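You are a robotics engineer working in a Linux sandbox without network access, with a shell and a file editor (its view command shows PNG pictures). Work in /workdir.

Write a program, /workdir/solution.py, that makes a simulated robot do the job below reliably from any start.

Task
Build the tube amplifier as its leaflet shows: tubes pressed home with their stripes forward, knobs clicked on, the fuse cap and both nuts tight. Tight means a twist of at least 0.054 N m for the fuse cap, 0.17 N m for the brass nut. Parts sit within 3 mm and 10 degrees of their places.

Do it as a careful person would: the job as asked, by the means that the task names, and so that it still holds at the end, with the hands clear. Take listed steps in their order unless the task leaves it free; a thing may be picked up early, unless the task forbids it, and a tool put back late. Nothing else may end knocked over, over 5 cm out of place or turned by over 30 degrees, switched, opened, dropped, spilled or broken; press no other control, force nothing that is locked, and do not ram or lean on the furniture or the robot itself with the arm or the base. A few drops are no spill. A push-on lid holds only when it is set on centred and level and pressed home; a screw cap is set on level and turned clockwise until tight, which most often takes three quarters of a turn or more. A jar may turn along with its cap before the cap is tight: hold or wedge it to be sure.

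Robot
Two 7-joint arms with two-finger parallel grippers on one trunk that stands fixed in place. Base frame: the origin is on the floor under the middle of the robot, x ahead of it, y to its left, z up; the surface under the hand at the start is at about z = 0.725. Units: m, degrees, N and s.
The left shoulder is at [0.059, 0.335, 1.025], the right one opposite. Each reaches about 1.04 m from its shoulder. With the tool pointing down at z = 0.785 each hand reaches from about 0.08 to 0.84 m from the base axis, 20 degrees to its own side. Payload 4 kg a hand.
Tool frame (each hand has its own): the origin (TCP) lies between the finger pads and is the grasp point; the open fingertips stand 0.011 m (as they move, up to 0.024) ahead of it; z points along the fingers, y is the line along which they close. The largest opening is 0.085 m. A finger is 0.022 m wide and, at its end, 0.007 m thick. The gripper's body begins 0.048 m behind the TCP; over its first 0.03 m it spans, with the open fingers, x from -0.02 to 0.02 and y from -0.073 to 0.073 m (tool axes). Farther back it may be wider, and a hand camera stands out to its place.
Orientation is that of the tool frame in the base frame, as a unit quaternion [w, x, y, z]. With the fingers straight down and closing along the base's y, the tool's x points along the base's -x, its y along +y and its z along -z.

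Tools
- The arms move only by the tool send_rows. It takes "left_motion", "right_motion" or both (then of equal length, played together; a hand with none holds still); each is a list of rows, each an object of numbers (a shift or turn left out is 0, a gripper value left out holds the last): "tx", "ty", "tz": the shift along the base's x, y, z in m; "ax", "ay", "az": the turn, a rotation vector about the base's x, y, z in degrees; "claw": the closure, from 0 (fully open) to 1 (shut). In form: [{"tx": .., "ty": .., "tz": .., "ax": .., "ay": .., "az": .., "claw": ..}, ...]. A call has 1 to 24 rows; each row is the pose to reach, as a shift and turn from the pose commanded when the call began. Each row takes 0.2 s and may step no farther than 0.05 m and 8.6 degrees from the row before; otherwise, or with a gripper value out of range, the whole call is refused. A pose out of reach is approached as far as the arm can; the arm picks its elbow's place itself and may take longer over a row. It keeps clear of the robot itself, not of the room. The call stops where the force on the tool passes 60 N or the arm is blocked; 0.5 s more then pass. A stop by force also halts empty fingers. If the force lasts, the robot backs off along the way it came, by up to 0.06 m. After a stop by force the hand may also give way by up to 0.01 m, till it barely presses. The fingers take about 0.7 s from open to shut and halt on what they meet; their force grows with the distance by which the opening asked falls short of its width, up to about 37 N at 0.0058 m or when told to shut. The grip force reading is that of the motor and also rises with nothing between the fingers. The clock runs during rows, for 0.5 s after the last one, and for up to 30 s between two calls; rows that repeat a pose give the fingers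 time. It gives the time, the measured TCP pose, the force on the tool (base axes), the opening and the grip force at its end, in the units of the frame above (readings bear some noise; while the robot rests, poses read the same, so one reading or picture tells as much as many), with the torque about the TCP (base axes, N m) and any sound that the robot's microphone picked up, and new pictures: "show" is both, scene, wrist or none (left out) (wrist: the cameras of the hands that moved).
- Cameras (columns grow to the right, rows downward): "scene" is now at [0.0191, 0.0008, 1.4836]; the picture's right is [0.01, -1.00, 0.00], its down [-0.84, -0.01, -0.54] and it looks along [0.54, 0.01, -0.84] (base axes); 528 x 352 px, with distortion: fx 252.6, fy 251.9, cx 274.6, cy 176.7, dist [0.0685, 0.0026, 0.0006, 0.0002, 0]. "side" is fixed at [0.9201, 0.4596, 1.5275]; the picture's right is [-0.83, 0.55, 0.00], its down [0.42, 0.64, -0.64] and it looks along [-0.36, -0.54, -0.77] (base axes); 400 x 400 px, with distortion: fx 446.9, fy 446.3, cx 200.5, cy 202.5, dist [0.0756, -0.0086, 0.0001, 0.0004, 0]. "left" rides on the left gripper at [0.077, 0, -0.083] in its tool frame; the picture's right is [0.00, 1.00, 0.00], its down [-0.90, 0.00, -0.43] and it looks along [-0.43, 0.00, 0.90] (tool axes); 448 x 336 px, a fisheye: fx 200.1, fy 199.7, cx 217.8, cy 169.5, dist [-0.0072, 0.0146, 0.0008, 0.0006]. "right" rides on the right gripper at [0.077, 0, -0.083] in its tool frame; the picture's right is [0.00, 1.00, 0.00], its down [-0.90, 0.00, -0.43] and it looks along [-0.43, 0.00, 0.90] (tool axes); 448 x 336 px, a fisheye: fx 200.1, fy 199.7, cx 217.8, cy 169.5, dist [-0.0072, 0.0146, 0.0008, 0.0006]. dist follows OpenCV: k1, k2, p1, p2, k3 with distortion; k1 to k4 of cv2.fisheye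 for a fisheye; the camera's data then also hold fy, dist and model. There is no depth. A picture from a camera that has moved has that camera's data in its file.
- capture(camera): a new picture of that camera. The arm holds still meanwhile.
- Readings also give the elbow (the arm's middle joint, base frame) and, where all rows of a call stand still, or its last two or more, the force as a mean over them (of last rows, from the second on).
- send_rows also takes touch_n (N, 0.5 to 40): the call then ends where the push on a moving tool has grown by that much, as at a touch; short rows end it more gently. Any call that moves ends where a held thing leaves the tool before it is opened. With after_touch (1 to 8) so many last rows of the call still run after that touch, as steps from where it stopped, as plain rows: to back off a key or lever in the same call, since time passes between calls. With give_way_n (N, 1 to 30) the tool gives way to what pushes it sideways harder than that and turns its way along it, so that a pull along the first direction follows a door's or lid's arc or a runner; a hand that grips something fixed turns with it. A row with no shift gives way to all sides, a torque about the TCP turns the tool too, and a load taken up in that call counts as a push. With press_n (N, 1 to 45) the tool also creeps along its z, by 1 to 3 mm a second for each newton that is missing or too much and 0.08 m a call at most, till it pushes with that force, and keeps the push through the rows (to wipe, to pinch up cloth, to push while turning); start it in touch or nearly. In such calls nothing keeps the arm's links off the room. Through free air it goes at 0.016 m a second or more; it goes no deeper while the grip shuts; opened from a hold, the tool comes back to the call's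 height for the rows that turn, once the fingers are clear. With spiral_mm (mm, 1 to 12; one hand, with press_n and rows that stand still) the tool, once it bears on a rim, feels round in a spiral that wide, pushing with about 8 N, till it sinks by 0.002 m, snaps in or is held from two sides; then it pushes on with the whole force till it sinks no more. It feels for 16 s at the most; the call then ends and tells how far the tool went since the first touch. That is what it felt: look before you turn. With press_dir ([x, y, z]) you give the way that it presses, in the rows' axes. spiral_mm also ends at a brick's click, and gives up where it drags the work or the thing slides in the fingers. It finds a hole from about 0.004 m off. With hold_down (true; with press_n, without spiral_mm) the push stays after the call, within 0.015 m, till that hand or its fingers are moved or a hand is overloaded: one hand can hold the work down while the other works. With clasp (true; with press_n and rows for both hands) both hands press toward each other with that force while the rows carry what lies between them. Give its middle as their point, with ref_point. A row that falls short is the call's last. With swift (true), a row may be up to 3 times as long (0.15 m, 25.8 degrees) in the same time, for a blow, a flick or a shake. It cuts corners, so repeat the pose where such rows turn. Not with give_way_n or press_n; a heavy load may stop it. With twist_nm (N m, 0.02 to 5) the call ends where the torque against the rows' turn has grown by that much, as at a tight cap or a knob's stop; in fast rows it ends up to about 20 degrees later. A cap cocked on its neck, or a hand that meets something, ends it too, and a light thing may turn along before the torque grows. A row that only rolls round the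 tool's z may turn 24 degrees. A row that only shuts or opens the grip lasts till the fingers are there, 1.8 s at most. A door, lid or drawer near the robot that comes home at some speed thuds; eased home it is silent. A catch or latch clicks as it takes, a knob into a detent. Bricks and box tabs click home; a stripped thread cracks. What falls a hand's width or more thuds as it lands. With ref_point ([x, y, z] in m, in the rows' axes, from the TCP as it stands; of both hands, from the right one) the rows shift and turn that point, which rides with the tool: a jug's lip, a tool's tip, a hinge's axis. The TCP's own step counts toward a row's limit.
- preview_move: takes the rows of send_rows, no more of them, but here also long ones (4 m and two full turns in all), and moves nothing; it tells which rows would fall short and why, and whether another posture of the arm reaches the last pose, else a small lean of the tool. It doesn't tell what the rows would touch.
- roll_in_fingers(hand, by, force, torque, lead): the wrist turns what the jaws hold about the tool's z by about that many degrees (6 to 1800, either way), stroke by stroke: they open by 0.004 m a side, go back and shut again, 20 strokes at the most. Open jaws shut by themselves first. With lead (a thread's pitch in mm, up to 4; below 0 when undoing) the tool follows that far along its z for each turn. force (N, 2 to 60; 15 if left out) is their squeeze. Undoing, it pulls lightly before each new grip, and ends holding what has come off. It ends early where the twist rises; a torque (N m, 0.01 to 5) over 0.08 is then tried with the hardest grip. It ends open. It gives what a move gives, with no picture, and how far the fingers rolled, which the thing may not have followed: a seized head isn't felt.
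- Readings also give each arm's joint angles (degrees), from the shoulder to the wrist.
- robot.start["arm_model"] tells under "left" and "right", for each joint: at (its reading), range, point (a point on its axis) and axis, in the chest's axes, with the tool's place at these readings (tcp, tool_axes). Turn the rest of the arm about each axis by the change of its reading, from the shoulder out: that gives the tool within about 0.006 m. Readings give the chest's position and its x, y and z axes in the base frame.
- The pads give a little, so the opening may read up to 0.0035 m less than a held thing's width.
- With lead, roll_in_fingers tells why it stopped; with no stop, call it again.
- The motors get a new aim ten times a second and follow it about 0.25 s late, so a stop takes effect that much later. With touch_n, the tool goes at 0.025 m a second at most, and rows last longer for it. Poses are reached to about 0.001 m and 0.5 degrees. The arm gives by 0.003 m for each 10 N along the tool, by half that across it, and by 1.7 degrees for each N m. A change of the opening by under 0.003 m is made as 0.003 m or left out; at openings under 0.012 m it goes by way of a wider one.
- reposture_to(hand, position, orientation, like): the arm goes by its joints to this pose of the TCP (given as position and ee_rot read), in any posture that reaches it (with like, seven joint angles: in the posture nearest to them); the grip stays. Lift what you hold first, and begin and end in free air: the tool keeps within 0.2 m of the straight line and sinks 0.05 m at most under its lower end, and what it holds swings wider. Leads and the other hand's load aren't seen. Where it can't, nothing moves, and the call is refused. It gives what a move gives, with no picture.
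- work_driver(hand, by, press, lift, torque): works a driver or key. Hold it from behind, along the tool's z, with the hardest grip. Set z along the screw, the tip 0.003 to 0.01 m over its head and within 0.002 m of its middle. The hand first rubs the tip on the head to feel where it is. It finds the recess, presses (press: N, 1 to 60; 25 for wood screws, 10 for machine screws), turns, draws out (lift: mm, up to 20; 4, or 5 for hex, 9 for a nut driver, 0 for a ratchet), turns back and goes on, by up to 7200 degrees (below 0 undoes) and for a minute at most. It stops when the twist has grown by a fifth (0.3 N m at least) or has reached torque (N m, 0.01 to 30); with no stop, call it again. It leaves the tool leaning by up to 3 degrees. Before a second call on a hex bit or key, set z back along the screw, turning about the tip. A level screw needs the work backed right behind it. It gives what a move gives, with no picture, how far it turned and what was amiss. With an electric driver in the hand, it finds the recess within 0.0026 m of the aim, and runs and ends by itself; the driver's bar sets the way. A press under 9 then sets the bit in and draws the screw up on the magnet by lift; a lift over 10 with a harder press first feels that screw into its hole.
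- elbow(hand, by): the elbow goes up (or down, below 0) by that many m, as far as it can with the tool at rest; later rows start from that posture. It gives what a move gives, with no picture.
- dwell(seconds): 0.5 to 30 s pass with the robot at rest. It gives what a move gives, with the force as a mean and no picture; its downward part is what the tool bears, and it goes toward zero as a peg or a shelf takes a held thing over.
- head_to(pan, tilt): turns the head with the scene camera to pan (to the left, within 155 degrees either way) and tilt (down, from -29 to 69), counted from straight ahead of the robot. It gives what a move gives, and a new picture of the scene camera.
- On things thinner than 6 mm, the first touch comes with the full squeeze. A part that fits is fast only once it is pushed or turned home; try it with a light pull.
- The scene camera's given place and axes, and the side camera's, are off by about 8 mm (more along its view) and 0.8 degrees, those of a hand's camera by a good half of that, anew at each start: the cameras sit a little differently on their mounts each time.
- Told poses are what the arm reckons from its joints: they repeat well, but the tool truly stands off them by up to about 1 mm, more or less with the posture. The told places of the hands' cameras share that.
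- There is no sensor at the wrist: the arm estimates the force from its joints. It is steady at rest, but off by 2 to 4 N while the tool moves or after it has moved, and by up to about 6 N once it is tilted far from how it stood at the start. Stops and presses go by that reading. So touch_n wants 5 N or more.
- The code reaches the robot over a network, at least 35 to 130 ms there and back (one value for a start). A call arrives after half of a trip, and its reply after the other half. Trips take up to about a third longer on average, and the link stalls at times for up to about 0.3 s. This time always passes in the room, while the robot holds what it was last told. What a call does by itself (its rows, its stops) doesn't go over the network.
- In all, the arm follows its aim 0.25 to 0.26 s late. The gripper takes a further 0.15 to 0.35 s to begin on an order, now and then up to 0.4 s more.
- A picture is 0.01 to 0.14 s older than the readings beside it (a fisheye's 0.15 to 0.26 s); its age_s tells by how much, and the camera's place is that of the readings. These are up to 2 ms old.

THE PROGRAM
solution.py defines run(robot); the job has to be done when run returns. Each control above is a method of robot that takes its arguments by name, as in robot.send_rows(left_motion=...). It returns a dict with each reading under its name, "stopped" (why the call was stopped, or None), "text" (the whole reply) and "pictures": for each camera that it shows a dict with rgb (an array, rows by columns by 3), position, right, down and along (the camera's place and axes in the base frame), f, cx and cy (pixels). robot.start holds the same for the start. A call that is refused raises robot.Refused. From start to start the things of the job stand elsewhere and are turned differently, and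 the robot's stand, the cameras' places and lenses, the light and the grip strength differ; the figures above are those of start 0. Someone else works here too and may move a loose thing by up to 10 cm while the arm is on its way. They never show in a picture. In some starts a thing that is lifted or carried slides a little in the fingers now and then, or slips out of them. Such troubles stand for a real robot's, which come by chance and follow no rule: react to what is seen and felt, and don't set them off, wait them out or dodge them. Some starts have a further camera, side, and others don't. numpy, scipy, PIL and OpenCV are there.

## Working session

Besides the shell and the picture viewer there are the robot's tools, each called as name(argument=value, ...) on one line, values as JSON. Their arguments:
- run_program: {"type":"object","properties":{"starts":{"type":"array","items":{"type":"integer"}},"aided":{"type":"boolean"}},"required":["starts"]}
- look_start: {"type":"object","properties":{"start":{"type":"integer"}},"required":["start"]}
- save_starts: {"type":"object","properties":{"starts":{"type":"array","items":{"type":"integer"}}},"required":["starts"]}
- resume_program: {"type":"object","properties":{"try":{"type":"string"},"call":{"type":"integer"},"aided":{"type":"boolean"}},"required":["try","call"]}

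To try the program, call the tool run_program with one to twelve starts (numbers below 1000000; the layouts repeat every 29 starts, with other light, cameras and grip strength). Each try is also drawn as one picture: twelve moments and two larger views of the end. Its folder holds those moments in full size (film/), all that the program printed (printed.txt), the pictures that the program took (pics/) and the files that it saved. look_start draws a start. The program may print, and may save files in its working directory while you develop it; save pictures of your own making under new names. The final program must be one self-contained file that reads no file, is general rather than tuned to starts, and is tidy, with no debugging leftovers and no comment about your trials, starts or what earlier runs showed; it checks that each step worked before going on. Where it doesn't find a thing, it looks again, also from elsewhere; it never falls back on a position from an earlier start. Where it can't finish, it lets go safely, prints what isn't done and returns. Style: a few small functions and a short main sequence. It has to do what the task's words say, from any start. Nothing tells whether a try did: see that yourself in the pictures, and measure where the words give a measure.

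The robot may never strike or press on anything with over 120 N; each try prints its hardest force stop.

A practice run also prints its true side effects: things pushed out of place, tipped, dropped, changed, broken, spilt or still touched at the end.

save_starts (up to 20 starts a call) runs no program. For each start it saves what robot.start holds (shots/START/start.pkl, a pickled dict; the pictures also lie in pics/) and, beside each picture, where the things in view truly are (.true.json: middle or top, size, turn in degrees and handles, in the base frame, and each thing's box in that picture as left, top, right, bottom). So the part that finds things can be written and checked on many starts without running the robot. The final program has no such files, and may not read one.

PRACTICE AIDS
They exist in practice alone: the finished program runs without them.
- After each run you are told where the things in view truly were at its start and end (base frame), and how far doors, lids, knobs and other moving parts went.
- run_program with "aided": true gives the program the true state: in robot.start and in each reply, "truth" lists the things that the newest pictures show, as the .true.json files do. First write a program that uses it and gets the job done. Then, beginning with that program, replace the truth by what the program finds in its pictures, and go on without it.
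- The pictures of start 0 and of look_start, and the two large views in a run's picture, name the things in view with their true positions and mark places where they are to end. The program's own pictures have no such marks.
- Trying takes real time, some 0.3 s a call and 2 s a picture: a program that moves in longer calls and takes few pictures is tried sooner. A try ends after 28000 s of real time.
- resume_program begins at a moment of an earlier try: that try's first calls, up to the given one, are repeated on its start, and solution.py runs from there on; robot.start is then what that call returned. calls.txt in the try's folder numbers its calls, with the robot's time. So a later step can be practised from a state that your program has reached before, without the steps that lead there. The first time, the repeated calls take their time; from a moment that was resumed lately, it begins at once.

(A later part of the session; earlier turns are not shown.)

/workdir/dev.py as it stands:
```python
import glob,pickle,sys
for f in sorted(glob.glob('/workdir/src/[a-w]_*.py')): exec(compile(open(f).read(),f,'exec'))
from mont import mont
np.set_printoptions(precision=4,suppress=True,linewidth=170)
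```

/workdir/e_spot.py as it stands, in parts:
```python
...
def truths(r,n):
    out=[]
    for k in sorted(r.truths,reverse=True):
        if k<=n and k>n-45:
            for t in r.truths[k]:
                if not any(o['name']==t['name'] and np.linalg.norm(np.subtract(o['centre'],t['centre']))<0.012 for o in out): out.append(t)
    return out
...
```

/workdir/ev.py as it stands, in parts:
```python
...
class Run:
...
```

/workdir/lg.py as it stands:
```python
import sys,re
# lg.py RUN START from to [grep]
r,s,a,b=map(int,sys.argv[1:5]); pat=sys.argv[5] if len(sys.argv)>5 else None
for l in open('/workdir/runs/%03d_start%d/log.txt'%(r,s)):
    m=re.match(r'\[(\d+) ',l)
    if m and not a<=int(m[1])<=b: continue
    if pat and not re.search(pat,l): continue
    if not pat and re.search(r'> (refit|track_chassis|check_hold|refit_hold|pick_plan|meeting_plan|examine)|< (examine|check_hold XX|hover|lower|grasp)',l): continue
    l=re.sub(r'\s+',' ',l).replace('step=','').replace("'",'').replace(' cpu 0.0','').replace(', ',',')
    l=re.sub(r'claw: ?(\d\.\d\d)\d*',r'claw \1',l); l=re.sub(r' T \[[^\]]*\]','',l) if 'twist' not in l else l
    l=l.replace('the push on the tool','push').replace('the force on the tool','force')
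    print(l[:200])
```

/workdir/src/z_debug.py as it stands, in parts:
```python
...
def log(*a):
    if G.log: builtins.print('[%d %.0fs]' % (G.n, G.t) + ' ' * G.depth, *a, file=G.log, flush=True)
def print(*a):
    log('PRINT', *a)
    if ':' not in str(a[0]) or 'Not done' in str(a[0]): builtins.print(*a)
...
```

```bash
cd /workdir && cat > trace.py <<'EOF'
from ev import *
import sys
r=Run(int(sys.argv[1]),int(sys.argv[2])); names=sys.argv[3].split(','); a,b=map(int,sys.argv[4:6]); seen=[]
for n,T in r.truths.items():
    if a<=n<=b:
        for t in T:
            if t['name'] in names:
                k=np.r_[np.array(t['centre'])*1000,t['tilt']]
                if not any(nm==t['name'] and np.abs(k-q).max()<2.5 for nm,q in seen): seen.append((t['name'],k)); print(n,t['name'],k.round().astype(int).tolist(),t['yaw'])
EOF
python trace.py 24 29 "small tube,guard plate" 385 730; python lg.py 24 29 564 725 | grep -vE "go_look|survey|recover" | cut -c1-220
```

```text
392 guard plate [754, -3, 749, 0] -90.0
392 small tube [609, 20, 811, 0] -93.0
392 small tube [609, -24, 811, 0] -91.0
626 guard plate [410, 3, 739, 5] -40.0
644 guard plate [608, -2, 886, 0] -91.0
655 guard plate [609, -1, 807, 0] -91.0
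693 small tube [535, -257, 751, 92] -143.0
[564 1350s] < feel_top 0.000 cpu 0.3 (0.2 mm,err [0.4,-0.0,-65.7] tilt 0/0 yaw -90/-158.0) 
[564 1350s] < insert cpu 0.7 err [0.4,-0.0,-65.7] tilt 0/0 yaw -90/-158.0 
[564 1350s] < fit True cpu 6.5 
[564 1350s] > fit guard plate 
[577 1379s] < refit <guard plate [753.1,-3.7,749.6] tilt 3 m 1.20> cpu 2.4 err [-0.9,-0.7,0.6] tilt 3/0 yaw -90/-90.0 
[577 1379s] ! pick_plan Trouble(no way to grip the guard plate) 
[577 1379s] PRINT guard plate: no way to grip the guard plate 
[593 1418s] < refit <guard plate [753.0,-3.6,749.1] tilt 4 m 1.17> cpu 2.6 err [-1.0,-0.6,0.1] tilt 4/0 yaw -90/-90.0 
[593 1418s] ! pick_plan Trouble(no way to grip the guard plate) 
[593 1418s] PRINT guard plate: no way to grip the guard plate 
[605 1449s] < refit <guard plate [753.5,-3.0,749.4] tilt 1 m 1.23> cpu 2.3 err [-0.5,0.0,0.4] tilt 1/0 yaw -90/-90.0 
[605 1449s] < pick_plan (right <hold guard plate top lean -20 at [-25.4,0.0,27.5]> ([0.754,-0.036,0.766] z[-0.01,0.35,-0.94]) 0.076 True) cpu 4.4 
[605 1449s] > grasp right <guard plate [753.5,-3.0,749.4] tilt 1 m 1.23> <hold guard plate top lean -20 at [-25.4,0.0,27.5]> ([0.754,-0.036,0.766] z[-0.01,0.35,-0.94]) 0.076 
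[611 1476s] . r {touch_n: 6} [753.2,-36.0,766.4] F [-1.3,0.2,0.7] w 0.0762 
[613 1480s] > put_down right 
[615 1487s] . r {touch_n: 6} (foot,[-3.2,-198.8,-30.2]) F [-2.7,0.7,1.3] w 0.0561 row 5 (right hand): force changed by as much as was asked; the commanded p 
[616 1489s] . r {touch_n: 6} (foot,[-2.3,-198.6,-30.2]) F [-0.8,1.6,3.7] w 0.0561 row 3 (right hand): force changed by as much as was asked; the commanded p 
[618 1492s] < put_down cpu 0.6 
[633 1522s] < refit <guard plate [408.6,2.5,739.5] tilt 5 m 1.18> cpu 2.3 err [-1.4,-0.5,0.5] tilt 5/5 yaw 140/-40.0 
[633 1522s] < pick_plan (right <hold guard plate top lean 0 at [-27.0,0.0,14.8]> ([0.428,-0.014,0.757] z[0.07,-0.06,-1.0]) 0.076 False) cpu 0.6 
[633 1522s] > grasp right <guard plate [408.6,2.5,739.5] tilt 5 m 1.18> <hold guard plate top lean 0 at [-27.0,0.0,14.8]> ([0.428,-0.014,0.757] z[0.07,-0.06,-1.0]) 0.076 
[639 1540s] . r {touch_n: 6} [428.0,-13.8,756.5] F [-0.6,0.8,1.2] w 0.0765 
[641 1544s] > insert right guard plate 
[641 1544s] > hover right guard plate 
[644 1548s] < track_chassis True cpu 0.2 (chassis err [-0.4,1.3,-0.4] yaw -90.6/-90.0 tilt 0.1/0,[<hold guard plate top lean 0 at [-26.7,0.0,14.6]> err [0.2,0.7,1.6] tilt 0/0 yaw 90/-91.0]) 
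[645 1550s] > lower right guard plate 
[646 1555s] . r {touch_n: 6} (foot,[0.2,0.2,35.4]) F [-1.2,0.0,1.7] w 0.0561 row 19 (right hand): force changed by as much as was asked; the commanded 
[648 1559s] > feel_top guard plate 
[650 1562s] . r {} [607.8,-32.3,919.2] F [-0.6,1.5,0.4] w 0.0 row 3 (right hand): the held thing left the tool; the commanded pose is now the measured o 
[651 1564s] ! feel_top Trouble(the right hand did not get to [ 0.607 -0.1 0.864]) 
[651 1564s] ! insert Trouble(the right hand did not get to [ 0.607 -0.1 0.864]) 
[651 1564s] PRINT guard plate: the right hand did not get to [ 0.607 -0.1 0.864] 
[665 1589s] < refit <guard plate [608.1,-0.7,806.5] tilt 1 m 0.91> cpu 2.6 err [-0.9,0.3,-0.5] tilt 1/0 yaw -91/-91.0 
[665 1589s] < pick_plan (right <hold guard plate top lean 0 at [27.0,0.0,14.8]> ([0.608,-0.028,0.821] z[-0.02,0.0,-1.0]) 0.076 False) cpu 1.2 
[665 1589s] > grasp right <guard plate [608.1,-0.7,806.5] tilt 1 m 0.91> <hold guard plate top lean 0 at [27.0,0.0,14.8]> ([0.608,-0.028,0.821] z[-0.02,0.0,-1.0]) 0.076 
[671 1607s] . r {touch_n: 6} [607.9,-27.8,821.0] F [-1.4,0.8,2.1] w 0.0765 
[673 1611s] > insert right guard plate 
[673 1611s] > hover right guard plate 
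[676 1614s] < track_chassis True cpu 0.3 (chassis err [-0.8,0.9,-0.4] yaw -90.5/-90.0 tilt 0.1/0,[<hold guard plate top lean 0 at [27.0,0.0,14.5]> err [0.6,1.2,-0.6] tilt 0/0 yaw -91/-90.0]) 
[677 1616s] > lower right guard plate 
[678 1621s] . r {touch_n: 6} (foot,[0.3,0.5,34.0]) F [-1.7,0.3,4.4] w 0.0561 
[680 1624s] > feel_top guard plate 
[682 1632s] . r {} [608.0,-85.3,920.3] F [-1.3,2.8,0.1] w 0.0289 pop 
[685 1638s] . r {touch_n: 6} [608.4,-99.5,858.8] F [-0.9,0.7,1.2] w 0.0289 row 5 (right hand): force changed by as much as was asked; the commanded p 
[686 1640s] . r {touch_n: 6} [607.8,-100.1,858.3] F [-1.0,0.9,2.0] w 0.0289 row 4 (right hand): force changed by as much as was asked; the commanded p 
[687 1641s] . r {touch_n: 6} [607.5,-100.1,858.3] F [-1.2,1.0,1.5] w 0.0289 row 3 (right hand): force changed by as much as was asked; the commanded p 
[688 1642s] < feel_top 0.025 cpu 0.7 (24.7 mm,err [0.2,1.0,-80.2] tilt 0/0 yaw -91/-90.0) 
[688 1642s] ! insert Trouble(the guard plate is not home) 
[688 1642s] PRINT guard plate: the guard plate is not home 
[701 1668s] < refit <guard plate [607.1,-1.6,806.9] tilt 2 m 0.93> cpu 3.0 err [-0.9,0.4,-0.1] tilt 2/0 yaw -91/-91.0 
[701 1668s] < pick_plan (right <hold guard plate top lean 0 at [27.0,0.0,14.8]> ([0.607,-0.029,0.822] z[-0.04,0.0,-1.0]) 0.076 False) cpu 2.5 
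[701 1668s] > grasp right <guard plate [607.1,-1.6,806.9] tilt 2 m 0.93> <hold guard plate top lean 0 at [27.0,0.0,14.8]> ([0.607,-0.029,0.822] z[-0.04,0.0,-1.0]) 0.076 
[707 1692s] . r {touch_n: 6} [606.0,-28.4,820.7] F [-0.8,1.3,0.9] w 0.0765 
[709 1695s] > insert right guard plate 
[709 1695s] > hover right guard plate 
[712 1699s] < track_chassis True cpu 0.2 (chassis err [-0.5,0.8,-0.4] yaw -90.7/-91.0 tilt 0.1/0,[<hold guard plate top lean 0 at [26.8,0.0,13.8]> err [0.8,0.9,0.1] tilt 1/1 yaw -91/-90.0]) 
[713 1701s] > lower right guard plate 
[714 1706s] . r {touch_n: 6} (foot,[-0.1,0.2,35.4]) F [-1.6,1.9,1.7] w 0.0561 row 19 (right hand): force changed by as much as was asked; the commanded 
[716 1709s] > feel_top guard plate 
[719 1717s] . r {touch_n: 6} [605.3,-100.2,833.7] F [-1.8,1.9,2.0] w 0.0 row 13 (right hand): force changed by as much as was asked; the commanded 
[720 1718s] . r {touch_n: 6} [606.8,-100.1,833.7] F [-1.1,1.3,2.4] w 0.0 row 3 (right hand): force changed by as much as was asked; the commanded p 
[721 1720s] . r {touch_n: 6} [605.9,-100.1,833.7] F [-2.2,0.7,1.5] w 0.0 row 3 (right hand): force changed by as much as was asked; the commanded p 
[722 1721s] . r {touch_n: 6} [606.2,-100.1,833.7] F [-1.6,1.1,1.9] w 0.0 row 3 (right hand): force changed by as much as was asked; the commanded p 
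[723 1723s] < feel_top 0.000 cpu 0.3 (0.2 mm,err [0.5,0.9,-79.2] tilt 0/1 yaw -91/-90.0) 
[723 1723s] < insert cpu 0.8 err [0.5,0.9,-79.2] tilt 0/1 yaw -91/-90.0 
[723 1723s] < fit True cpu 43.5 
[723 1723s] > fit left nut 
```

```bash
cd /workdir && cat > prof.py <<'EOF'
import sys,re,collections
T=collections.Counter(); C=collections.Counter(); N=collections.Counter(); k=0
for a in sys.argv[1:]:
    st=[]; k+=1
    for l in open('runs/%03d_start%d/log.txt'%tuple(map(int,a.split('/')))):
        m=re.match(r'\[(\d+) (\d+)s\] +([<>!]) (\w+)',l)
        if not m: continue
        if m[3]=='>': st.append(int(m[2]))
        else:
            T[m[4]]+=int(m[2])-st.pop(); N[m[4]]+=1; c=re.search(r'cpu ([\d.]+)',l); C[m[4]]+=float(c[1]) if c else 0
print('; '.join('%s n%.0f t%.0f c%.0f'%(n,N[n]/k,t/k,C[n]/k) for n,t in T.most_common()))
EOF
python prof.py 24/34 24/55 24/29; python lg.py 24 40 157 365 | grep -vE "go_look|survey|claw" | sed -E 's/row ([0-9]+) \(.*/STOP\1/; s/\{twist_nm: 0.18\}//' | cut -c1-170
```

```text
fit n15 t2719 c299; examine n23 t624 c93; grasp n21 t608 c8; tighten n3 t602 c3; screw n3 t551 c3; insert n18 t490 c21; hover n18 t216 c20; read_stripe n4 t177 c41; feel_top n13 t167 c3; survey n1 t101 c7; calibrate n1 t92 c15; lower n17 t72 c0; take_stock n1 t65 c87; put_down n3 t44 c2; hand_over n3 t38 c3; press_home n7 t28 c0; touch_deck n1 t18 c0; overview n1 t14 c3; recover n5 t10 c0; place_chassis n1 t0 c5; spot_parts n2 t0 c82; refit n23 t0 c47; pick_plan n22 t0 c99; track_chassis n17 t0 c4; meeting_plan n5 t0 c5; refit_hold n7 t0 c5
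[157 306s] < feel_top -0.002 cpu 0.1 (-2.4 mm,err [-3.0,-0.9,-37.1] tilt 0/0 yaw 94/-11.0) 
[157 306s] < insert cpu 0.9 err [-3.0,-0.9,-37.1] tilt 0/0 yaw 94/-11.0 
[157 306s] < fit True cpu 4.7 
[157 306s] > fit fuse cap 
[168 324s] < refit <fuse cap [628.7,-53.4,745.0] tilt 0 m 0.98> cpu 1.8 err [-1.3,0.6,-0.0] tilt 0/0 yaw -52/-121.0 
[168 324s] < pick_plan (right <hold fuse cap top lean 0 at [0.0,0.0,20.3]> ([0.629,-0.053,0.765] z[-0.0,-0.0,-1.0]) 0.040 False) cpu 2.0 
[168 324s] > grasp right <fuse cap [628.7,-53.4,745.0] tilt 0 m 0.98> <hold fuse cap top lean 0 at [0.0,0.0,20.3]> ([0.629,-0.053,0.765] z[-0.0,-0.0,-1.0]) 0.040 
[174 340s] . r {touch_n: 6} [629.2,-53.9,765.3] F [-0.1,2.5,3.5] w 0.0401 
[176 343s] > insert right fuse cap 
[176 343s] > hover right fuse cap 
[180 352s] < track_chassis True cpu 0.2 (chassis err [-0.4,0.5,-0.2] yaw 93.7/94.0 tilt 0.4/0,[<hold fuse cap top lean 0 at [0.7,0.0,20.3]> err [-0.2,-0.4,0.1] tilt 0/1 y
[181 353s] > lower right fuse cap 
[182 356s] . r {touch_n: 6} (foot,[75.7,55.4,17.5]) F [-1.3,2.4,2.0] w 0.0197 STOP6
[184 358s] > feel_top fuse cap 
[188 369s] . r {touch_n: 6} [464.5,59.4,832.2] F [1.0,-0.7,3.1] w 0.0 STOP13
[189 370s] . r {touch_n: 6} [465.3,59.4,832.2] F [0.0,0.7,2.2] w 0.0 STOP3
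[190 371s] < feel_top 0.001 cpu 0.2 (0.8 mm,err [-1.1,0.1,-30.9] tilt 0/1 yaw 94/24.0) 
[190 371s] < insert cpu 0.8 err [-1.1,0.1,-30.9] tilt 0/1 yaw 94/24.0 
[190 371s] > tighten fuse cap 
[190 371s] > screw fuse cap 
[193 376s] . r {touch_n: 6} [464.3,59.8,819.3] F [1.4,3.0,4.1] w 0.0288 
[195 380s] . r  [463.5,60.4,819.5] F [-1.6,5.2,3.2] T [-0.55,0.22,0.11] w 0.0199 
[199 387s] . r  [463.6,60.2,819.0] F [0.6,-0.7,3.4] T [-0.08,0.12,0.07] w 0.0199 STOP8
[203 394s] . r  [463.7,60.7,818.8] F [0.5,2.5,2.4] T [-0.38,-0.02,0.07] w 0.0197 STOP7
[207 402s] . r  [463.5,60.7,818.3] F [-0.1,2.1,2.6] T [-0.38,0.25,0.13] w 0.0197 
[211 408s] . r  [464.2,60.7,817.4] F [3.8,3.8,2.2] T [-0.59,0.2,0.18] w 0.0197 
[215 415s] . r  [464.0,60.7,817.3] F [2.2,2.3,0.4] T [-0.26,0.32,0.14] w 0.0197 
[219 423s] . r  [464.5,60.9,817.3] F [0.9,2.5,2.6] T [-0.49,0.11,0.14] w 0.0197 STOP9
[223 429s] . r  [463.7,61.1,816.7] F [1.3,0.7,2.2] T [-0.26,0.34,0.08] w 0.0197 
[227 436s] . r  [464.3,60.5,817.4] F [2.3,1.6,1.6] T [-0.27,0.39,0.12] w 0.0197 STOP6
[231 441s] . r  [464.3,60.3,817.5] F [2.7,1.3,1.0] T [-0.3,0.55,0.15] w 0.0197 STOP4
[234 444s] < screw True cpu 0.4 
[234 444s] > feel_top fuse cap 
[238 455s] . r {touch_n: 6} [463.8,61.1,829.1] F [0.6,2.9,4.4] w 0.0 STOP13
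[239 456s] . r {touch_n: 6} [463.9,60.6,829.1] F [1.1,1.9,4.5] w 0.0 STOP2
[240 457s] < feel_top -0.002 cpu 0.1 (-2.3 mm,err [-1.1,0.1,-30.9] tilt 0/1 yaw 94/24.0) 
[240 457s] > screw fuse cap 
[243 462s] . r {touch_n: 6} [464.6,59.2,819.1] F [-0.9,2.2,2.1] w 0.0288 
[245 464s] . r  [464.1,60.0,820.5] F [0.0,2.1,2.4] T [-0.29,0.26,0.1] w 0.0197 STOP2
[249 469s] . r  [464.0,60.2,819.6] F [2.7,2.7,2.1] T [-0.43,0.45,0.15] w 0.0197 STOP3
[253 473s] . r  [464.1,60.2,819.9] F [0.7,3.7,0.9] T [-0.4,0.29,0.05] w 0.0197 STOP3
[257 478s] . r  [463.8,60.0,819.8] F [2.0,2.4,3.0] T [-0.47,0.44,0.13] w 0.0197 STOP4
[260 481s] < screw True cpu 0.2 
[260 481s] > feel_top fuse cap 
[263 488s] . r {touch_n: 6} [462.9,60.3,829.0] F [0.5,1.1,4.8] w 0.0 STOP13
[264 489s] . r {touch_n: 6} [463.9,59.8,829.2] F [0.8,0.8,3.4] w 0.0 STOP2
[265 491s] . r {touch_n: 6} [463.8,59.8,829.2] F [1.0,0.9,3.1] w 0.0 STOP2
[266 492s] < feel_top -0.002 cpu 0.1 (-2.2 mm,err [-1.1,0.1,-30.9] tilt 0/1 yaw 94/24.0) 
[266 492s] > screw fuse cap 
[269 497s] . r {touch_n: 6} [464.5,60.2,819.2] F [0.6,2.4,3.7] w 0.0288 
[271 500s] . r  [464.0,60.2,819.4] F [-0.1,3.3,1.1] T [-0.5,0.18,0.11] w 0.0197 STOP4
[275 505s] . r  [463.5,59.4,819.7] F [1.1,1.3,4.4] T [-0.28,0.28,0.06] w 0.0197 STOP3
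[279 509s] . r  [464.3,60.3,819.8] F [1.0,1.4,3.1] T [-0.43,0.06,0.01] w 0.0197 STOP2
[283 514s] . r  [464.1,60.5,819.7] F [1.2,1.7,2.2] T [-0.16,0.23,-0.04] w 0.0199 STOP5
[286 517s] < screw True cpu 0.3 
[286 517s] > feel_top fuse cap 
[290 525s] . r {touch_n: 6} [463.5,60.5,829.1] F [2.0,1.5,2.9] w 0.0 STOP13
[291 527s] . r {touch_n: 6} [463.6,60.0,829.0] F [0.9,2.8,3.0] w 0.0 STOP2
[292 528s] < feel_top -0.002 cpu 0.1 (-2.4 mm,err [-1.1,0.1,-30.9] tilt 0/1 yaw 94/24.0) 
[292 528s] ! tighten Trouble(the fuse cap did not get tight) 
[292 528s] PRINT fuse cap: the fuse cap did not get tight 
[292 528s] > recover (small tube large tube) 
[293 530s] < recover 
[305 552s] < refit <fuse cap [464.8,59.7,795.3] tilt 2 m 0.99> cpu 1.4 err [-0.2,-0.3,-1.7] tilt 2/0 yaw 96/25.0 
[305 552s] < pick_plan (left <hold fuse cap top lean 0 at [0.0,0.0,20.3]> ([0.465,0.06,0.816] z[-0.02,-0.02,-1.0]) 0.040 False) cpu 3.0 
[305 552s] > grasp left <fuse cap [464.8,59.7,795.3] tilt 2 m 0.99> <hold fuse cap top lean 0 at [0.0,0.0,20.3]> ([0.465,0.06,0.816] z[-0.02,-0.02,-1.0]) 0.040 
[311 569s] . l {touch_n: 6} [465.2,60.5,814.5] F [1.3,-0.9,0.0] w 0.0401 
[313 572s] > insert left fuse cap 
[313 572s] > hover left fuse cap 
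[318 576s] < track_chassis True cpu 0.2 (chassis err [1.6,-4.5,-20.2] yaw 93.7/92.0 tilt 0.4/10,[<hold fuse cap top lean 0 at [-0.4,0.0,19.2]> err [0.5,-0.8,0.1] tilt 1/1
[319 578s] > lower left fuse cap 
[320 579s] . l {touch_n: 6} (foot,[81.0,56.2,30.3]) F [1.7,-2.2,-13.4] w 0.0197 STOP4
[321 586s] . l {press_n: 9,spiral_mm: 3} (foot,[85.3,58.4,15.8]) F [0.2,-1.4,-0.2] w 0.0197 STOP4
[323 588s] > feel_top fuse cap 
[327 601s] . l {touch_n: 6} [463.6,60.2,828.7] F [1.4,-0.7,2.0] w 0.0 STOP13
[328 602s] . l {touch_n: 6} [463.5,60.2,828.2] F [0.3,0.0,6.2] w 0.0 
[329 603s] < feel_top -0.003 cpu 0.2 (-3.2 mm,err [-0.1,-1.9,-31.9] tilt 0/10 yaw 94/28.0) 
[329 603s] ! insert Trouble(the fuse cap is not home) 
[329 603s] PRINT fuse cap: the fuse cap is not home 
[329 603s] > recover (small tube large tube) 
[330 604s] < recover 
[342 620s] < refit <fuse cap [459.0,71.2,785.8] tilt 5 m 0.67> cpu 1.4 err [1.0,0.2,-9.2] tilt 5/2 yaw 177/31.0 
[342 620s] < pick_plan (left <hold fuse cap top lean 0 at [0.0,0.0,20.3]> ([0.459,0.073,0.806] z[0.0,-0.09,-1.0]) 0.040 False) cpu 2.5 
[342 620s] > grasp left <fuse cap [459.0,71.2,785.8] tilt 5 m 0.67> <hold fuse cap top lean 0 at [0.0,0.0,20.3]> ([0.459,0.073,0.806] z[0.0,-0.09,-1.0]) 0.040 
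[350 645s] . l {touch_n: 6} [459.4,72.9,805.5] F [0.4,-1.6,-0.3] w 0.0396 
[352 648s] > insert left fuse cap 
[352 648s] > hover left fuse cap 
[359 660s] < track_chassis False cpu 0.3 (chassis err [-1.4,-1.5,-24.2] yaw 93.7/90.0 tilt 0.4/10,[<hold fuse cap top lean 0 at [0.1,0.0,19.8]> err [-7.2,-0.3,-7.1] tilt 
[359 660s] > find_chassis_again right 
[359 660s] > overview 
[360 664s] . l {} (foot,[360.0,70.5,139.8]) F [1.3,-2.4,-1.1] w 0.0 STOP9
[360 664s] ! overview Trouble(the fuse cap slipped out of the fingers) 
[360 664s] ! find_chassis_again Trouble(the fuse cap slipped out of the fingers) 
[360 664s] ! hover Trouble(the fuse cap slipped out of the fingers) 
[360 664s] ! insert Trouble(the fuse cap slipped out of the fingers) 
[360 664s] PRINT fuse cap: the fuse cap slipped out of the fingers 
[360 664s] > recover () 
[360 664s] < recover 
```

```bash
cd /workdir && F='s/row ([0-9]+) \(.*/STOP\1/; s/\{twist_nm: 0.18\}//; s/ cpu [0-9.]+//; s/guard plate/plate/g; s/small tube/ST/g; s/large tube/LT/g'; python lg.py 24 49 721 816 | grep -vE "go_look|survey|claw|> (insert|hover|grasp|put_down|lower)" | sed -E "$F" | cut -c1-170; echo; python lg.py 24 45 187 456 | grep -vE "go_look|survey|claw|> (insert|hover|grasp|put_down|lower)| \. " | sed -E "$F" | cut -c1-150
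```

```text
[721 1690s] < feel_top -0.000 (-0.2 mm,err [0.1,1.0,-65.0] tilt 3/3 yaw -25/-52.0) 
[721 1690s] < insert err [0.1,1.0,-65.0] tilt 3/3 yaw -25/-52.0 
[721 1690s] < fit True 
[721 1690s] > fit plate 
[738 1724s] < refit <plate [752.5,2.3,748.3] tilt 1 m 1.16> err [0.5,0.3,-0.7] tilt 1/0 yaw 90/-90.0 
[738 1724s] < pick_plan (right <hold plate top lean -25 at [24.5,0.0,6.8]> ([0.752,0.022,0.765] z[0.02,0.42,-0.91]) 0.076 False) 
[745 1754s] . r {touch_n: 6} [752.0,21.1,763.8] F [1.3,1.3,1.0] w 0.076 
[752 1774s] < track_chassis False (chassis err [-0.9,-0.5,1.1] yaw -25.3/-25.0 tilt 3.0/3,[<hold plate top lean -25 at [23.6,0.0,6.2]> err [-0.1,-1.1,-0.1] tilt 3/4 yaw -
[752 1774s] > find_chassis_again left 
[752 1774s] > overview 
[754 1784s] < overview chassis err [-23.0,-7.4,4.1] yaw -24.0/-25.0 tilt 0.0/3 
[772 1826s] > place_chassis (v759 v762 v765 v768 v772) 
[772 1826s] < place_chassis True 
[772 1826s] < find_chassis_again 
[776 1840s] < track_chassis False (chassis err [0.2,0.5,0.8] yaw -25.3/-25.0 tilt 2.8/3,[<hold plate top lean -25 at [23.6,0.0,6.2]> err [0.4,-1.3,-0.5] tilt 3/4 yaw -26/
[776 1840s] > find_chassis_again left 
[776 1840s] > overview 
[778 1848s] < overview chassis err [-23.0,-7.4,4.1] yaw -24.0/-25.0 tilt 0.0/3 
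[793 1882s] > place_chassis (v781 v784 v787 v790 v793) 
[793 1882s] < place_chassis True 
[793 1882s] < find_chassis_again 
[797 1899s] < track_chassis False (chassis err [0.1,0.6,0.9] yaw -25.2/-25.0 tilt 2.8/3,[<hold plate top lean -25 at [23.6,0.0,6.2]> err [-0.2,-1.0,-0.4] tilt 3/4 yaw -26
[797 1899s] > find_chassis_again left 
[797 1899s] > overview 
[799 1906s] < overview chassis err [-23.0,-7.4,4.1] yaw -24.0/-25.0 tilt 0.0/3 
[815 1938s] > place_chassis (v803 v806 v809 v812 v815) 
[815 1938s] < place_chassis True 
[815 1938s] < find_chassis_again 
[815 1938s] ! hover Trouble(the plate could not be brought over its place) 
[815 1938s] ! insert Trouble(the plate could not be brought over its place) 
[815 1938s] PRINT plate: the plate could not be brought over its place 
[815 1938s] > recover (ST LT) 
[816 1950s] ! put_down Trouble(no place to lay the plate down) 
[816 1950s] ! recover Trouble(no place to lay the plate down) 
[816 1950s] PRINT plate: no place to lay the plate down 
[816 1950s] > recover (ST LT) 

[187 382s] < feel_top 0.000 (0.1 mm,err [-1.2,1.6,-37.3] tilt 0/1 yaw -90/-150.0) 
[187 382s] < insert err [-1.2,1.6,-37.3] tilt 0/1 yaw -90/-150.0 
[187 382s] < fit True 
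[187 382s] > fit fuse cap 
[198 398s] < refit <knob [583.3,-173.3,742.8] tilt 0 m 1.09> err [0.3,0.7,-0.2] tilt 0/0 yaw 35/165.0 
[210 417s] < refit <knob [548.6,-282.4,732.5] tilt 0 m 1.06> err [0.6,0.6,-0.5] tilt 0/0 yaw -95/138.0 
[221 434s] < refit <knob [540.4,-194.3,742.6] tilt 1 m 1.10> err [0.4,0.7,-0.4] tilt 1/0 yaw -165/-165.0 
[261 497s] > spot_parts (v227 v233 v236 v239 v242 v247 v250 v253) (knob fuse cap) [0.661,0.007,0.0] (0.400 0.520) 14 
[261 497s] < spot_parts 
[272 541s] < refit <knob [418.3,344.0,737.2] tilt 84 m 0.07> err [-164.7,518.0,-5.8] tilt 84/0 yaw -26/165.0 
[272 541s] > spot_parts (v265 v268 v272) (knob fuse cap) [0.415,0.358,0.736] (0.130 0.130) 4 
[272 541s] < spot_parts 
[286 568s] < refit <knob [514.6,213.4,746.4] tilt 86 m 0.12> err [-68.4,387.4,3.4] tilt 86/0 yaw 88/165.0 
[286 568s] > spot_parts (v279 v282 v286) (knob fuse cap) [0.516,0.209,0.741] (0.130 0.130) 4 
[286 568s] < spot_parts 
[299 595s] < refit <knob [415.3,253.5,736.2] tilt 90 m 0.04> err [-167.7,427.5,-6.8] tilt 90/0 yaw 52/165.0 
[299 595s] > spot_parts (v292 v295 v299) (knob fuse cap) [0.4,0.266,0.733] (0.130 0.130) 4 
[299 595s] < spot_parts 
[314 625s] < refit <knob [537.3,301.4,738.1] tilt 95 m 0.07> err [-45.7,475.4,-4.9] tilt 95/0 yaw -6/165.0 
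[314 625s] > spot_parts (v306 v309 v314) (knob fuse cap) [0.539,0.311,0.726] (0.130 0.130) 4 
[314 625s] < spot_parts 
[326 649s] < refit <knob [836.0,-409.6,738.4] tilt 157 m 0.50> err [288.0,-126.6,5.4] tilt 157/0 yaw -170/138.0 
[326 649s] > spot_parts (v320 v323 v326) (knob fuse cap) [0.837,-0.408,0.737] (0.130 0.130) 4 
[326 649s] < spot_parts 
[369 730s] > spot_parts (v330 v333 v336 v339 v342 v347 v354 v359) (knob fuse cap) [0.661,0.007,0.0] (0.400 0.520) 14 
[369 730s] < spot_parts 
[382 789s] < refit <fuse cap [742.2,-163.4,744.8] tilt 0 m 1.06> err [0.2,0.6,-0.2] tilt 0/0 yaw -106/145.0 
[382 789s] < pick_plan (right <hold fuse cap top lean 10 at [-0.2,0.0,20.3]> ([0.739,-0.162,0.765] z[0.15,-0.08,-0.99]) 0.040 False) 
[393 834s] < track_chassis True (chassis err [0.1,0.7,0.0] yaw -90.0/-90.0 tilt 0.4/0,[<hold fuse cap top lean 10 at [-0.1,0.0,20.3]> err [0.9,0.1,-0.
[397 842s] > feel_top fuse cap 
[402 853s] < feel_top 0.003 (2.8 mm,err [1.0,0.7,-31.1] tilt 0/1 yaw -90/116.0) 
[402 853s] < insert err [1.0,0.7,-31.1] tilt 0/1 yaw -90/116.0 
[402 853s] > tighten fuse cap 
[402 853s] > screw fuse cap 
[450 953s] < screw True 
[450 953s] > feel_top fuse cap 
[456 972s] < feel_top 0.000 (0.0 mm,err [1.0,0.7,-31.1] tilt 0/1 yaw -90/116.0) 
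[456 972s] < tighten 
[456 972s] < fit True 
[456 972s] > fit left ST 
```

```bash
cd /workdir && F='s/row ([0-9]+) \(.*/STOP\1/; s/\{twist_nm: 0.18\}//; s/ cpu [0-9.]+//; s/guard plate/plate/g; s/small tube/ST/g; s/large tube/LT/g; s/\{touch_n: 6\}/tn/'; G="go_look|survey|claw|> (insert|hover|grasp|put_down|lower|recover|spot|hand_over|feel)|< (recover|insert|spot)|! (insert|fit)"; python lg.py 24 36 95 169 | grep -vE "$G" | sed -E "$F" | cut -c1-160; echo; python lg.py 24 36 400 560 | grep -vE "$G| \. |track" | sed -E "$F" | cut -c1-150;  echo; python lg.py 24 36 697 896 | grep -vE "$G|track| \. " | sed -E "$F" | cut -c1-150
```

```text
[96 182s] < take_stock ([611.0,-46.5,0.0],np.float64(-2.000621890372531e-12),{name: green work mat,centre: [0.608,-0.048,0.738],size: [0.54,0.28,0.026],yaw: -90
[96 182s] > fit cover 
[108 230s] < refit <cover [555.4,138.4,754.5] tilt 0 m 1.05> err [0.4,0.4,-0.5] tilt 0/0 yaw 170/-10.0 
[108 230s] < pick_plan (left <hold cover top lean 0 at [0.0,0.0,20.3]> ([0.555,0.138,0.775] z[-0.0,-0.0,-1.0]) 0.062 False) 
[113 242s] . l tn [555.0,137.7,774.7] F [-0.2,1.4,-0.8] w 0.0625 
[119 253s] < track_chassis True (chassis err [0.4,1.2,0.4] yaw -158.7/-159.0 tilt 2.7/3,[<hold cover top lean 0 at [0.3,0.0,20.2]> err [-1.6,-0.3,8.2] tilt 3/2 
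[121 256s] . l tn (foot,[-30.1,55.6,41.5]) F [0.8,1.0,-2.0] w 0.042 STOP3
[122 260s] . l {press_n: 9,spiral_mm: 3} (foot,[-30.1,55.3,8.8]) F [0.5,1.4,-1.5] w 0.042 STOP4
[123 262s] . l tn (foot,[-29.8,55.6,8.8]) F [0.4,0.5,-1.8] w 0.042 STOP3
[124 279s] . l {press_n: 9,spiral_mm: 4} (foot,[-28.5,56.8,8.3]) F [2.2,-1.2,4.3] w 0.042 
[126 281s] . l tn (foot,[-28.3,55.2,8.6]) F [1.4,-0.7,0.7] w 0.042 STOP3
[127 298s] . l {press_n: 9,spiral_mm: 5} (foot,[-29.9,55.1,8.0]) F [-0.7,-1.2,6.8] w 0.042 
[129 300s] . l tn (foot,[-30.2,55.1,8.1]) F [-0.6,-2.0,-0.4] w 0.042 STOP3
[130 317s] . l {press_n: 9,spiral_mm: 6} (foot,[-29.9,56.2,7.8]) F [-2.8,1.1,7.5] w 0.042 
[131 318s] ! lower Trouble(the cover does not go on to its place) 
[131 318s] PRINT cover: the cover does not go on to its place 
[134 324s] . l tn (foot,[-64.9,-190.0,-24.0]) F [-0.8,1.0,1.3] w 0.042 STOP4
[135 325s] . l tn (foot,[-64.8,-189.9,-24.1]) F [-0.2,0.6,1.0] w 0.042 STOP3
[137 328s] < put_down 
[148 345s] < refit <cover [439.2,177.4,750.0] tilt 8 m 0.97> err [0.2,1.4,-1.0] tilt 8/8 yaw 38/-141.0 
[148 345s] < pick_plan (left <hold cover top lean -10 at [1.0,0.0,20.2]> ([0.439,0.178,0.77] z[-0.01,-0.06,-1.0]) 0.062 False) 
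[153 356s] . l tn [439.1,178.2,770.2] F [1.0,0.3,-0.7] w 0.0625 
[158 363s] < track_chassis True (chassis err [-0.1,0.1,0.5] yaw -158.5/-158.0 tilt 2.7/3,[<hold cover top lean -10 at [0.6,0.0,20.2]> err [0.9,1.1,-0.8] tilt 3/
[160 366s] . l tn (foot,[-30.1,56.2,33.0]) F [1.1,-1.6,0.8] w 0.042 STOP5
[161 373s] . l {press_n: 9,spiral_mm: 3} (foot,[-31.0,54.5,-1.2]) F [0.6,-0.2,0.6] w 0.042 STOP4
[167 387s] . l tn [494.0,-66.6,832.9] F [0.5,0.9,0.4] w 0.0 STOP12
[168 388s] . l tn [494.3,-66.9,832.9] F [0.6,0.7,-0.1] w 0.0 STOP2
[169 389s] < feel_top -0.001 (-0.6 mm,err [0.5,0.5,-49.7] tilt 3/4 yaw -158/-158.0) 
[169 389s] < fit True 
[169 389s] > fit fuse 

[400 960s] < fit True 
[400 960s] > fit right ST 
[412 990s] < refit <ST [770.4,146.5,760.2] tilt 54 m 1.07> err [0.4,0.5,1.2] tilt 54/55 yaw -95/-98.0 
[412 990s] < pick_plan (left <hold ST base lean 60 at [15.2,0.0,5.8]> ([0.755,0.148,0.764] z[0.12,0.05,-0.99]) 0.051 False) 
[419 1021s] ! meeting_plan Trouble(the hands cannot meet with the ST) 
[419 1021s] PRINT right ST: the hands cannot meet with the ST 
[420 1025s] ! meeting_plan Trouble(the hands cannot meet with the ST) 
[420 1025s] PRINT right ST: the hands cannot meet with the ST 
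[421 1034s] ! meeting_plan Trouble(the hands cannot meet with the ST) 
[421 1034s] PRINT right ST: the hands cannot meet with the ST 
[427 1056s] < put_down 
[438 1080s] < refit <ST [439.3,173.1,744.8] tilt 81 m 0.96> err [0.3,0.1,-0.2] tilt 81/80 yaw -91/-91.0 
[438 1080s] < pick_plan (left <hold ST base lean 70 at [16.4,0.0,8.6]> ([0.425,0.173,0.756] z[-0.19,0.0,-0.98]) 0.051 False) 
[445 1113s] < meeting_plan (<hold ST top lean 0 at [0.0,0.0,32.3]> <ST [390.0,0.0,830.0] tilt 35 m 0.00>) 
[454 1132s] < refit_hold <hold ST base lean 74 at [14.8,0.0,12.4]> err [-0.8,-0.2,-3.8] tilt 39/36 yaw -178/175.0 
[459 1144s] < hand_over right 
[459 1144s] > read_stripe right 
[481 1180s] < refit_hold <hold ST top lean -1 at [-0.9,0.0,30.4]> err [-0.6,-0.9,-0.2] tilt 40/42 yaw -17/-25.0 
[481 1180s] < read_stripe <hold ST top lean -1 at [-0.9,0.0,30.4]> err [-0.6,-0.9,-0.2] tilt 40/42 yaw -24/-25.0 
[489 1239s] > press_home right 1 
[491 1242s] < press_home True 
[493 1246s] < fit True 
[493 1246s] > fit left LT 
[508 1276s] < refit <LT [673.8,249.5,743.7] tilt 87 m 0.97> err [-0.2,-0.5,0.7] tilt 87/86 yaw -80/105.0 
[508 1276s] < pick_plan (left <hold LT glass lean 80 at [-8.9,0.0,20.4]> ([0.684,0.256,0.762] z[-0.07,-0.28,-0.96]) 0.058 False) 
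[515 1295s] < meeting_plan (<hold LT base lean 90 at [28.0,0.0,14.6]> <LT [330.0,0.0,830.0] tilt 75 m 0.00>) 
[524 1316s] PRINT left LT: the right hand did not get to [0.24 0.015 0.868] 
[525 1320s] < meeting_plan (<hold LT base lean 90 at [28.0,0.0,14.6]> <LT [330.0,0.0,830.0] tilt 75 m 0.00>) 
[538 1345s] PRINT left LT: the right hand did not get to [0.24 0.015 0.868] 
[539 1346s] < meeting_plan (<hold LT base lean 90 at [28.0,0.0,14.6]> <LT [330.0,0.0,830.0] tilt 75 m 0.00>) 
[551 1369s] PRINT left LT: the right hand did not get to [0.24 0.015 0.868] 

[709 1749s] < refit <spacer [581.4,-53.5,775.2] tilt 88 m 0.70> err [-174.6,123.5,33.2] tilt 88/0 yaw -69/-88.0 
[709 1749s] < pick_plan (right <hold spacer top lean 60 at [-6.1,0.0,21.9]> ([0.568,-0.066,0.789] z[0.35,0.56,-0.75]) 0.036 True) 
[719 1804s] ! grasp Trouble(the grip on the spacer failed) 
[719 1804s] PRINT left spacer: the grip on the spacer failed 
[733 1837s] < refit <spacer [580.3,-51.9,775.9] tilt 79 m 0.72> err [-175.7,125.1,33.9] tilt 79/0 yaw -59/-88.0 
[733 1837s] < pick_plan (right <hold spacer top lean 60 at [-6.1,0.0,21.9]> ([0.595,-0.052,0.794] z[-0.43,0.17,-0.89]) 0.036 True) 
[741 1881s] ! grasp Trouble(the grip on the spacer failed) 
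[741 1881s] PRINT left spacer: the grip on the spacer failed 
[753 1904s] < refit <spacer [580.9,-49.7,778.2] tilt 89 m 0.62> err [-175.1,127.3,36.2] tilt 89/0 yaw 113/-88.0 
[753 1904s] < pick_plan (right <hold spacer top lean 60 at [-6.1,0.0,27.9]> ([0.566,-0.066,0.797] z[0.32,0.55,-0.77]) 0.036 True) 
[759 1954s] ! grasp Trouble(the spacer is no longer where it was) 
[759 1954s] PRINT left spacer: the spacer is no longer where it was 
[773 1995s] < refit <spacer [460.6,-296.8,741.5] tilt 0 m 1.33> err [0.6,-0.8,-0.5] tilt 0/0 yaw -55/-97.0 
[773 1995s] < pick_plan (right <hold spacer top lean 0 at [0.0,0.0,25.4]> ([0.461,-0.297,0.767] z[-0.0,0.0,-1.0]) 0.036 False) 
[792 2058s] < feel_top 0.000 (0.0 mm,err [-0.0,3.4,-66.9] tilt 3/3 yaw -158/-54.0) 
[792 2058s] < fit True 
[792 2058s] > fit right spacer 
[803 2078s] < refit <spacer [581.3,-49.8,776.1] tilt 88 m 0.64> err [25.3,-68.8,-12.9] tilt 88/3 yaw 120/-53.0 
[803 2078s] < pick_plan (right <hold spacer top lean 60 at [-6.1,0.0,24.9]> ([0.569,-0.065,0.793] z[0.28,0.57,-0.77]) 0.036 True) 
[809 2128s] ! grasp Trouble(the spacer is no longer where it was) 
[809 2128s] PRINT right spacer: the spacer is no longer where it was 
[823 2164s] < refit <spacer [579.5,-50.3,776.6] tilt 89 m 0.56> err [23.5,-69.3,-12.4] tilt 89/3 yaw 113/-53.0 
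[834 2192s] < refit <spacer [756.6,-177.8,741.7] tilt 0 m 1.02> err [0.6,-0.8,-0.3] tilt 0/0 yaw -42/-88.0 
[834 2192s] < pick_plan (right <hold spacer top lean -10 at [1.2,0.0,25.3]> ([0.754,-0.176,0.767] z[0.12,-0.11,-0.99]) 0.036 False) 
[856 2292s] ! lower Trouble(the right spacer does not go on to its place) 
[856 2292s] PRINT right spacer: the right spacer does not go on to its place 
[862 2305s] < put_down 
[876 2344s] < refit <spacer [299.5,114.5,742.0] tilt 0 m 1.37> err [0.5,0.5,-0.0] tilt 0/0 yaw 142/95.0 
[876 2344s] < pick_plan (right <hold spacer top lean 0 at [0.0,0.0,25.4]> ([0.299,0.114,0.767] z[0.0,0.0,-1.0]) 0.036 False) 
[896 2424s] < feel_top -0.000 (-0.2 mm,err [-0.9,-1.3,-65.3] tilt 3/3 yaw -157/95.0) 
[896 2424s] < fit True 
[896 2424s] > fit plate 
```

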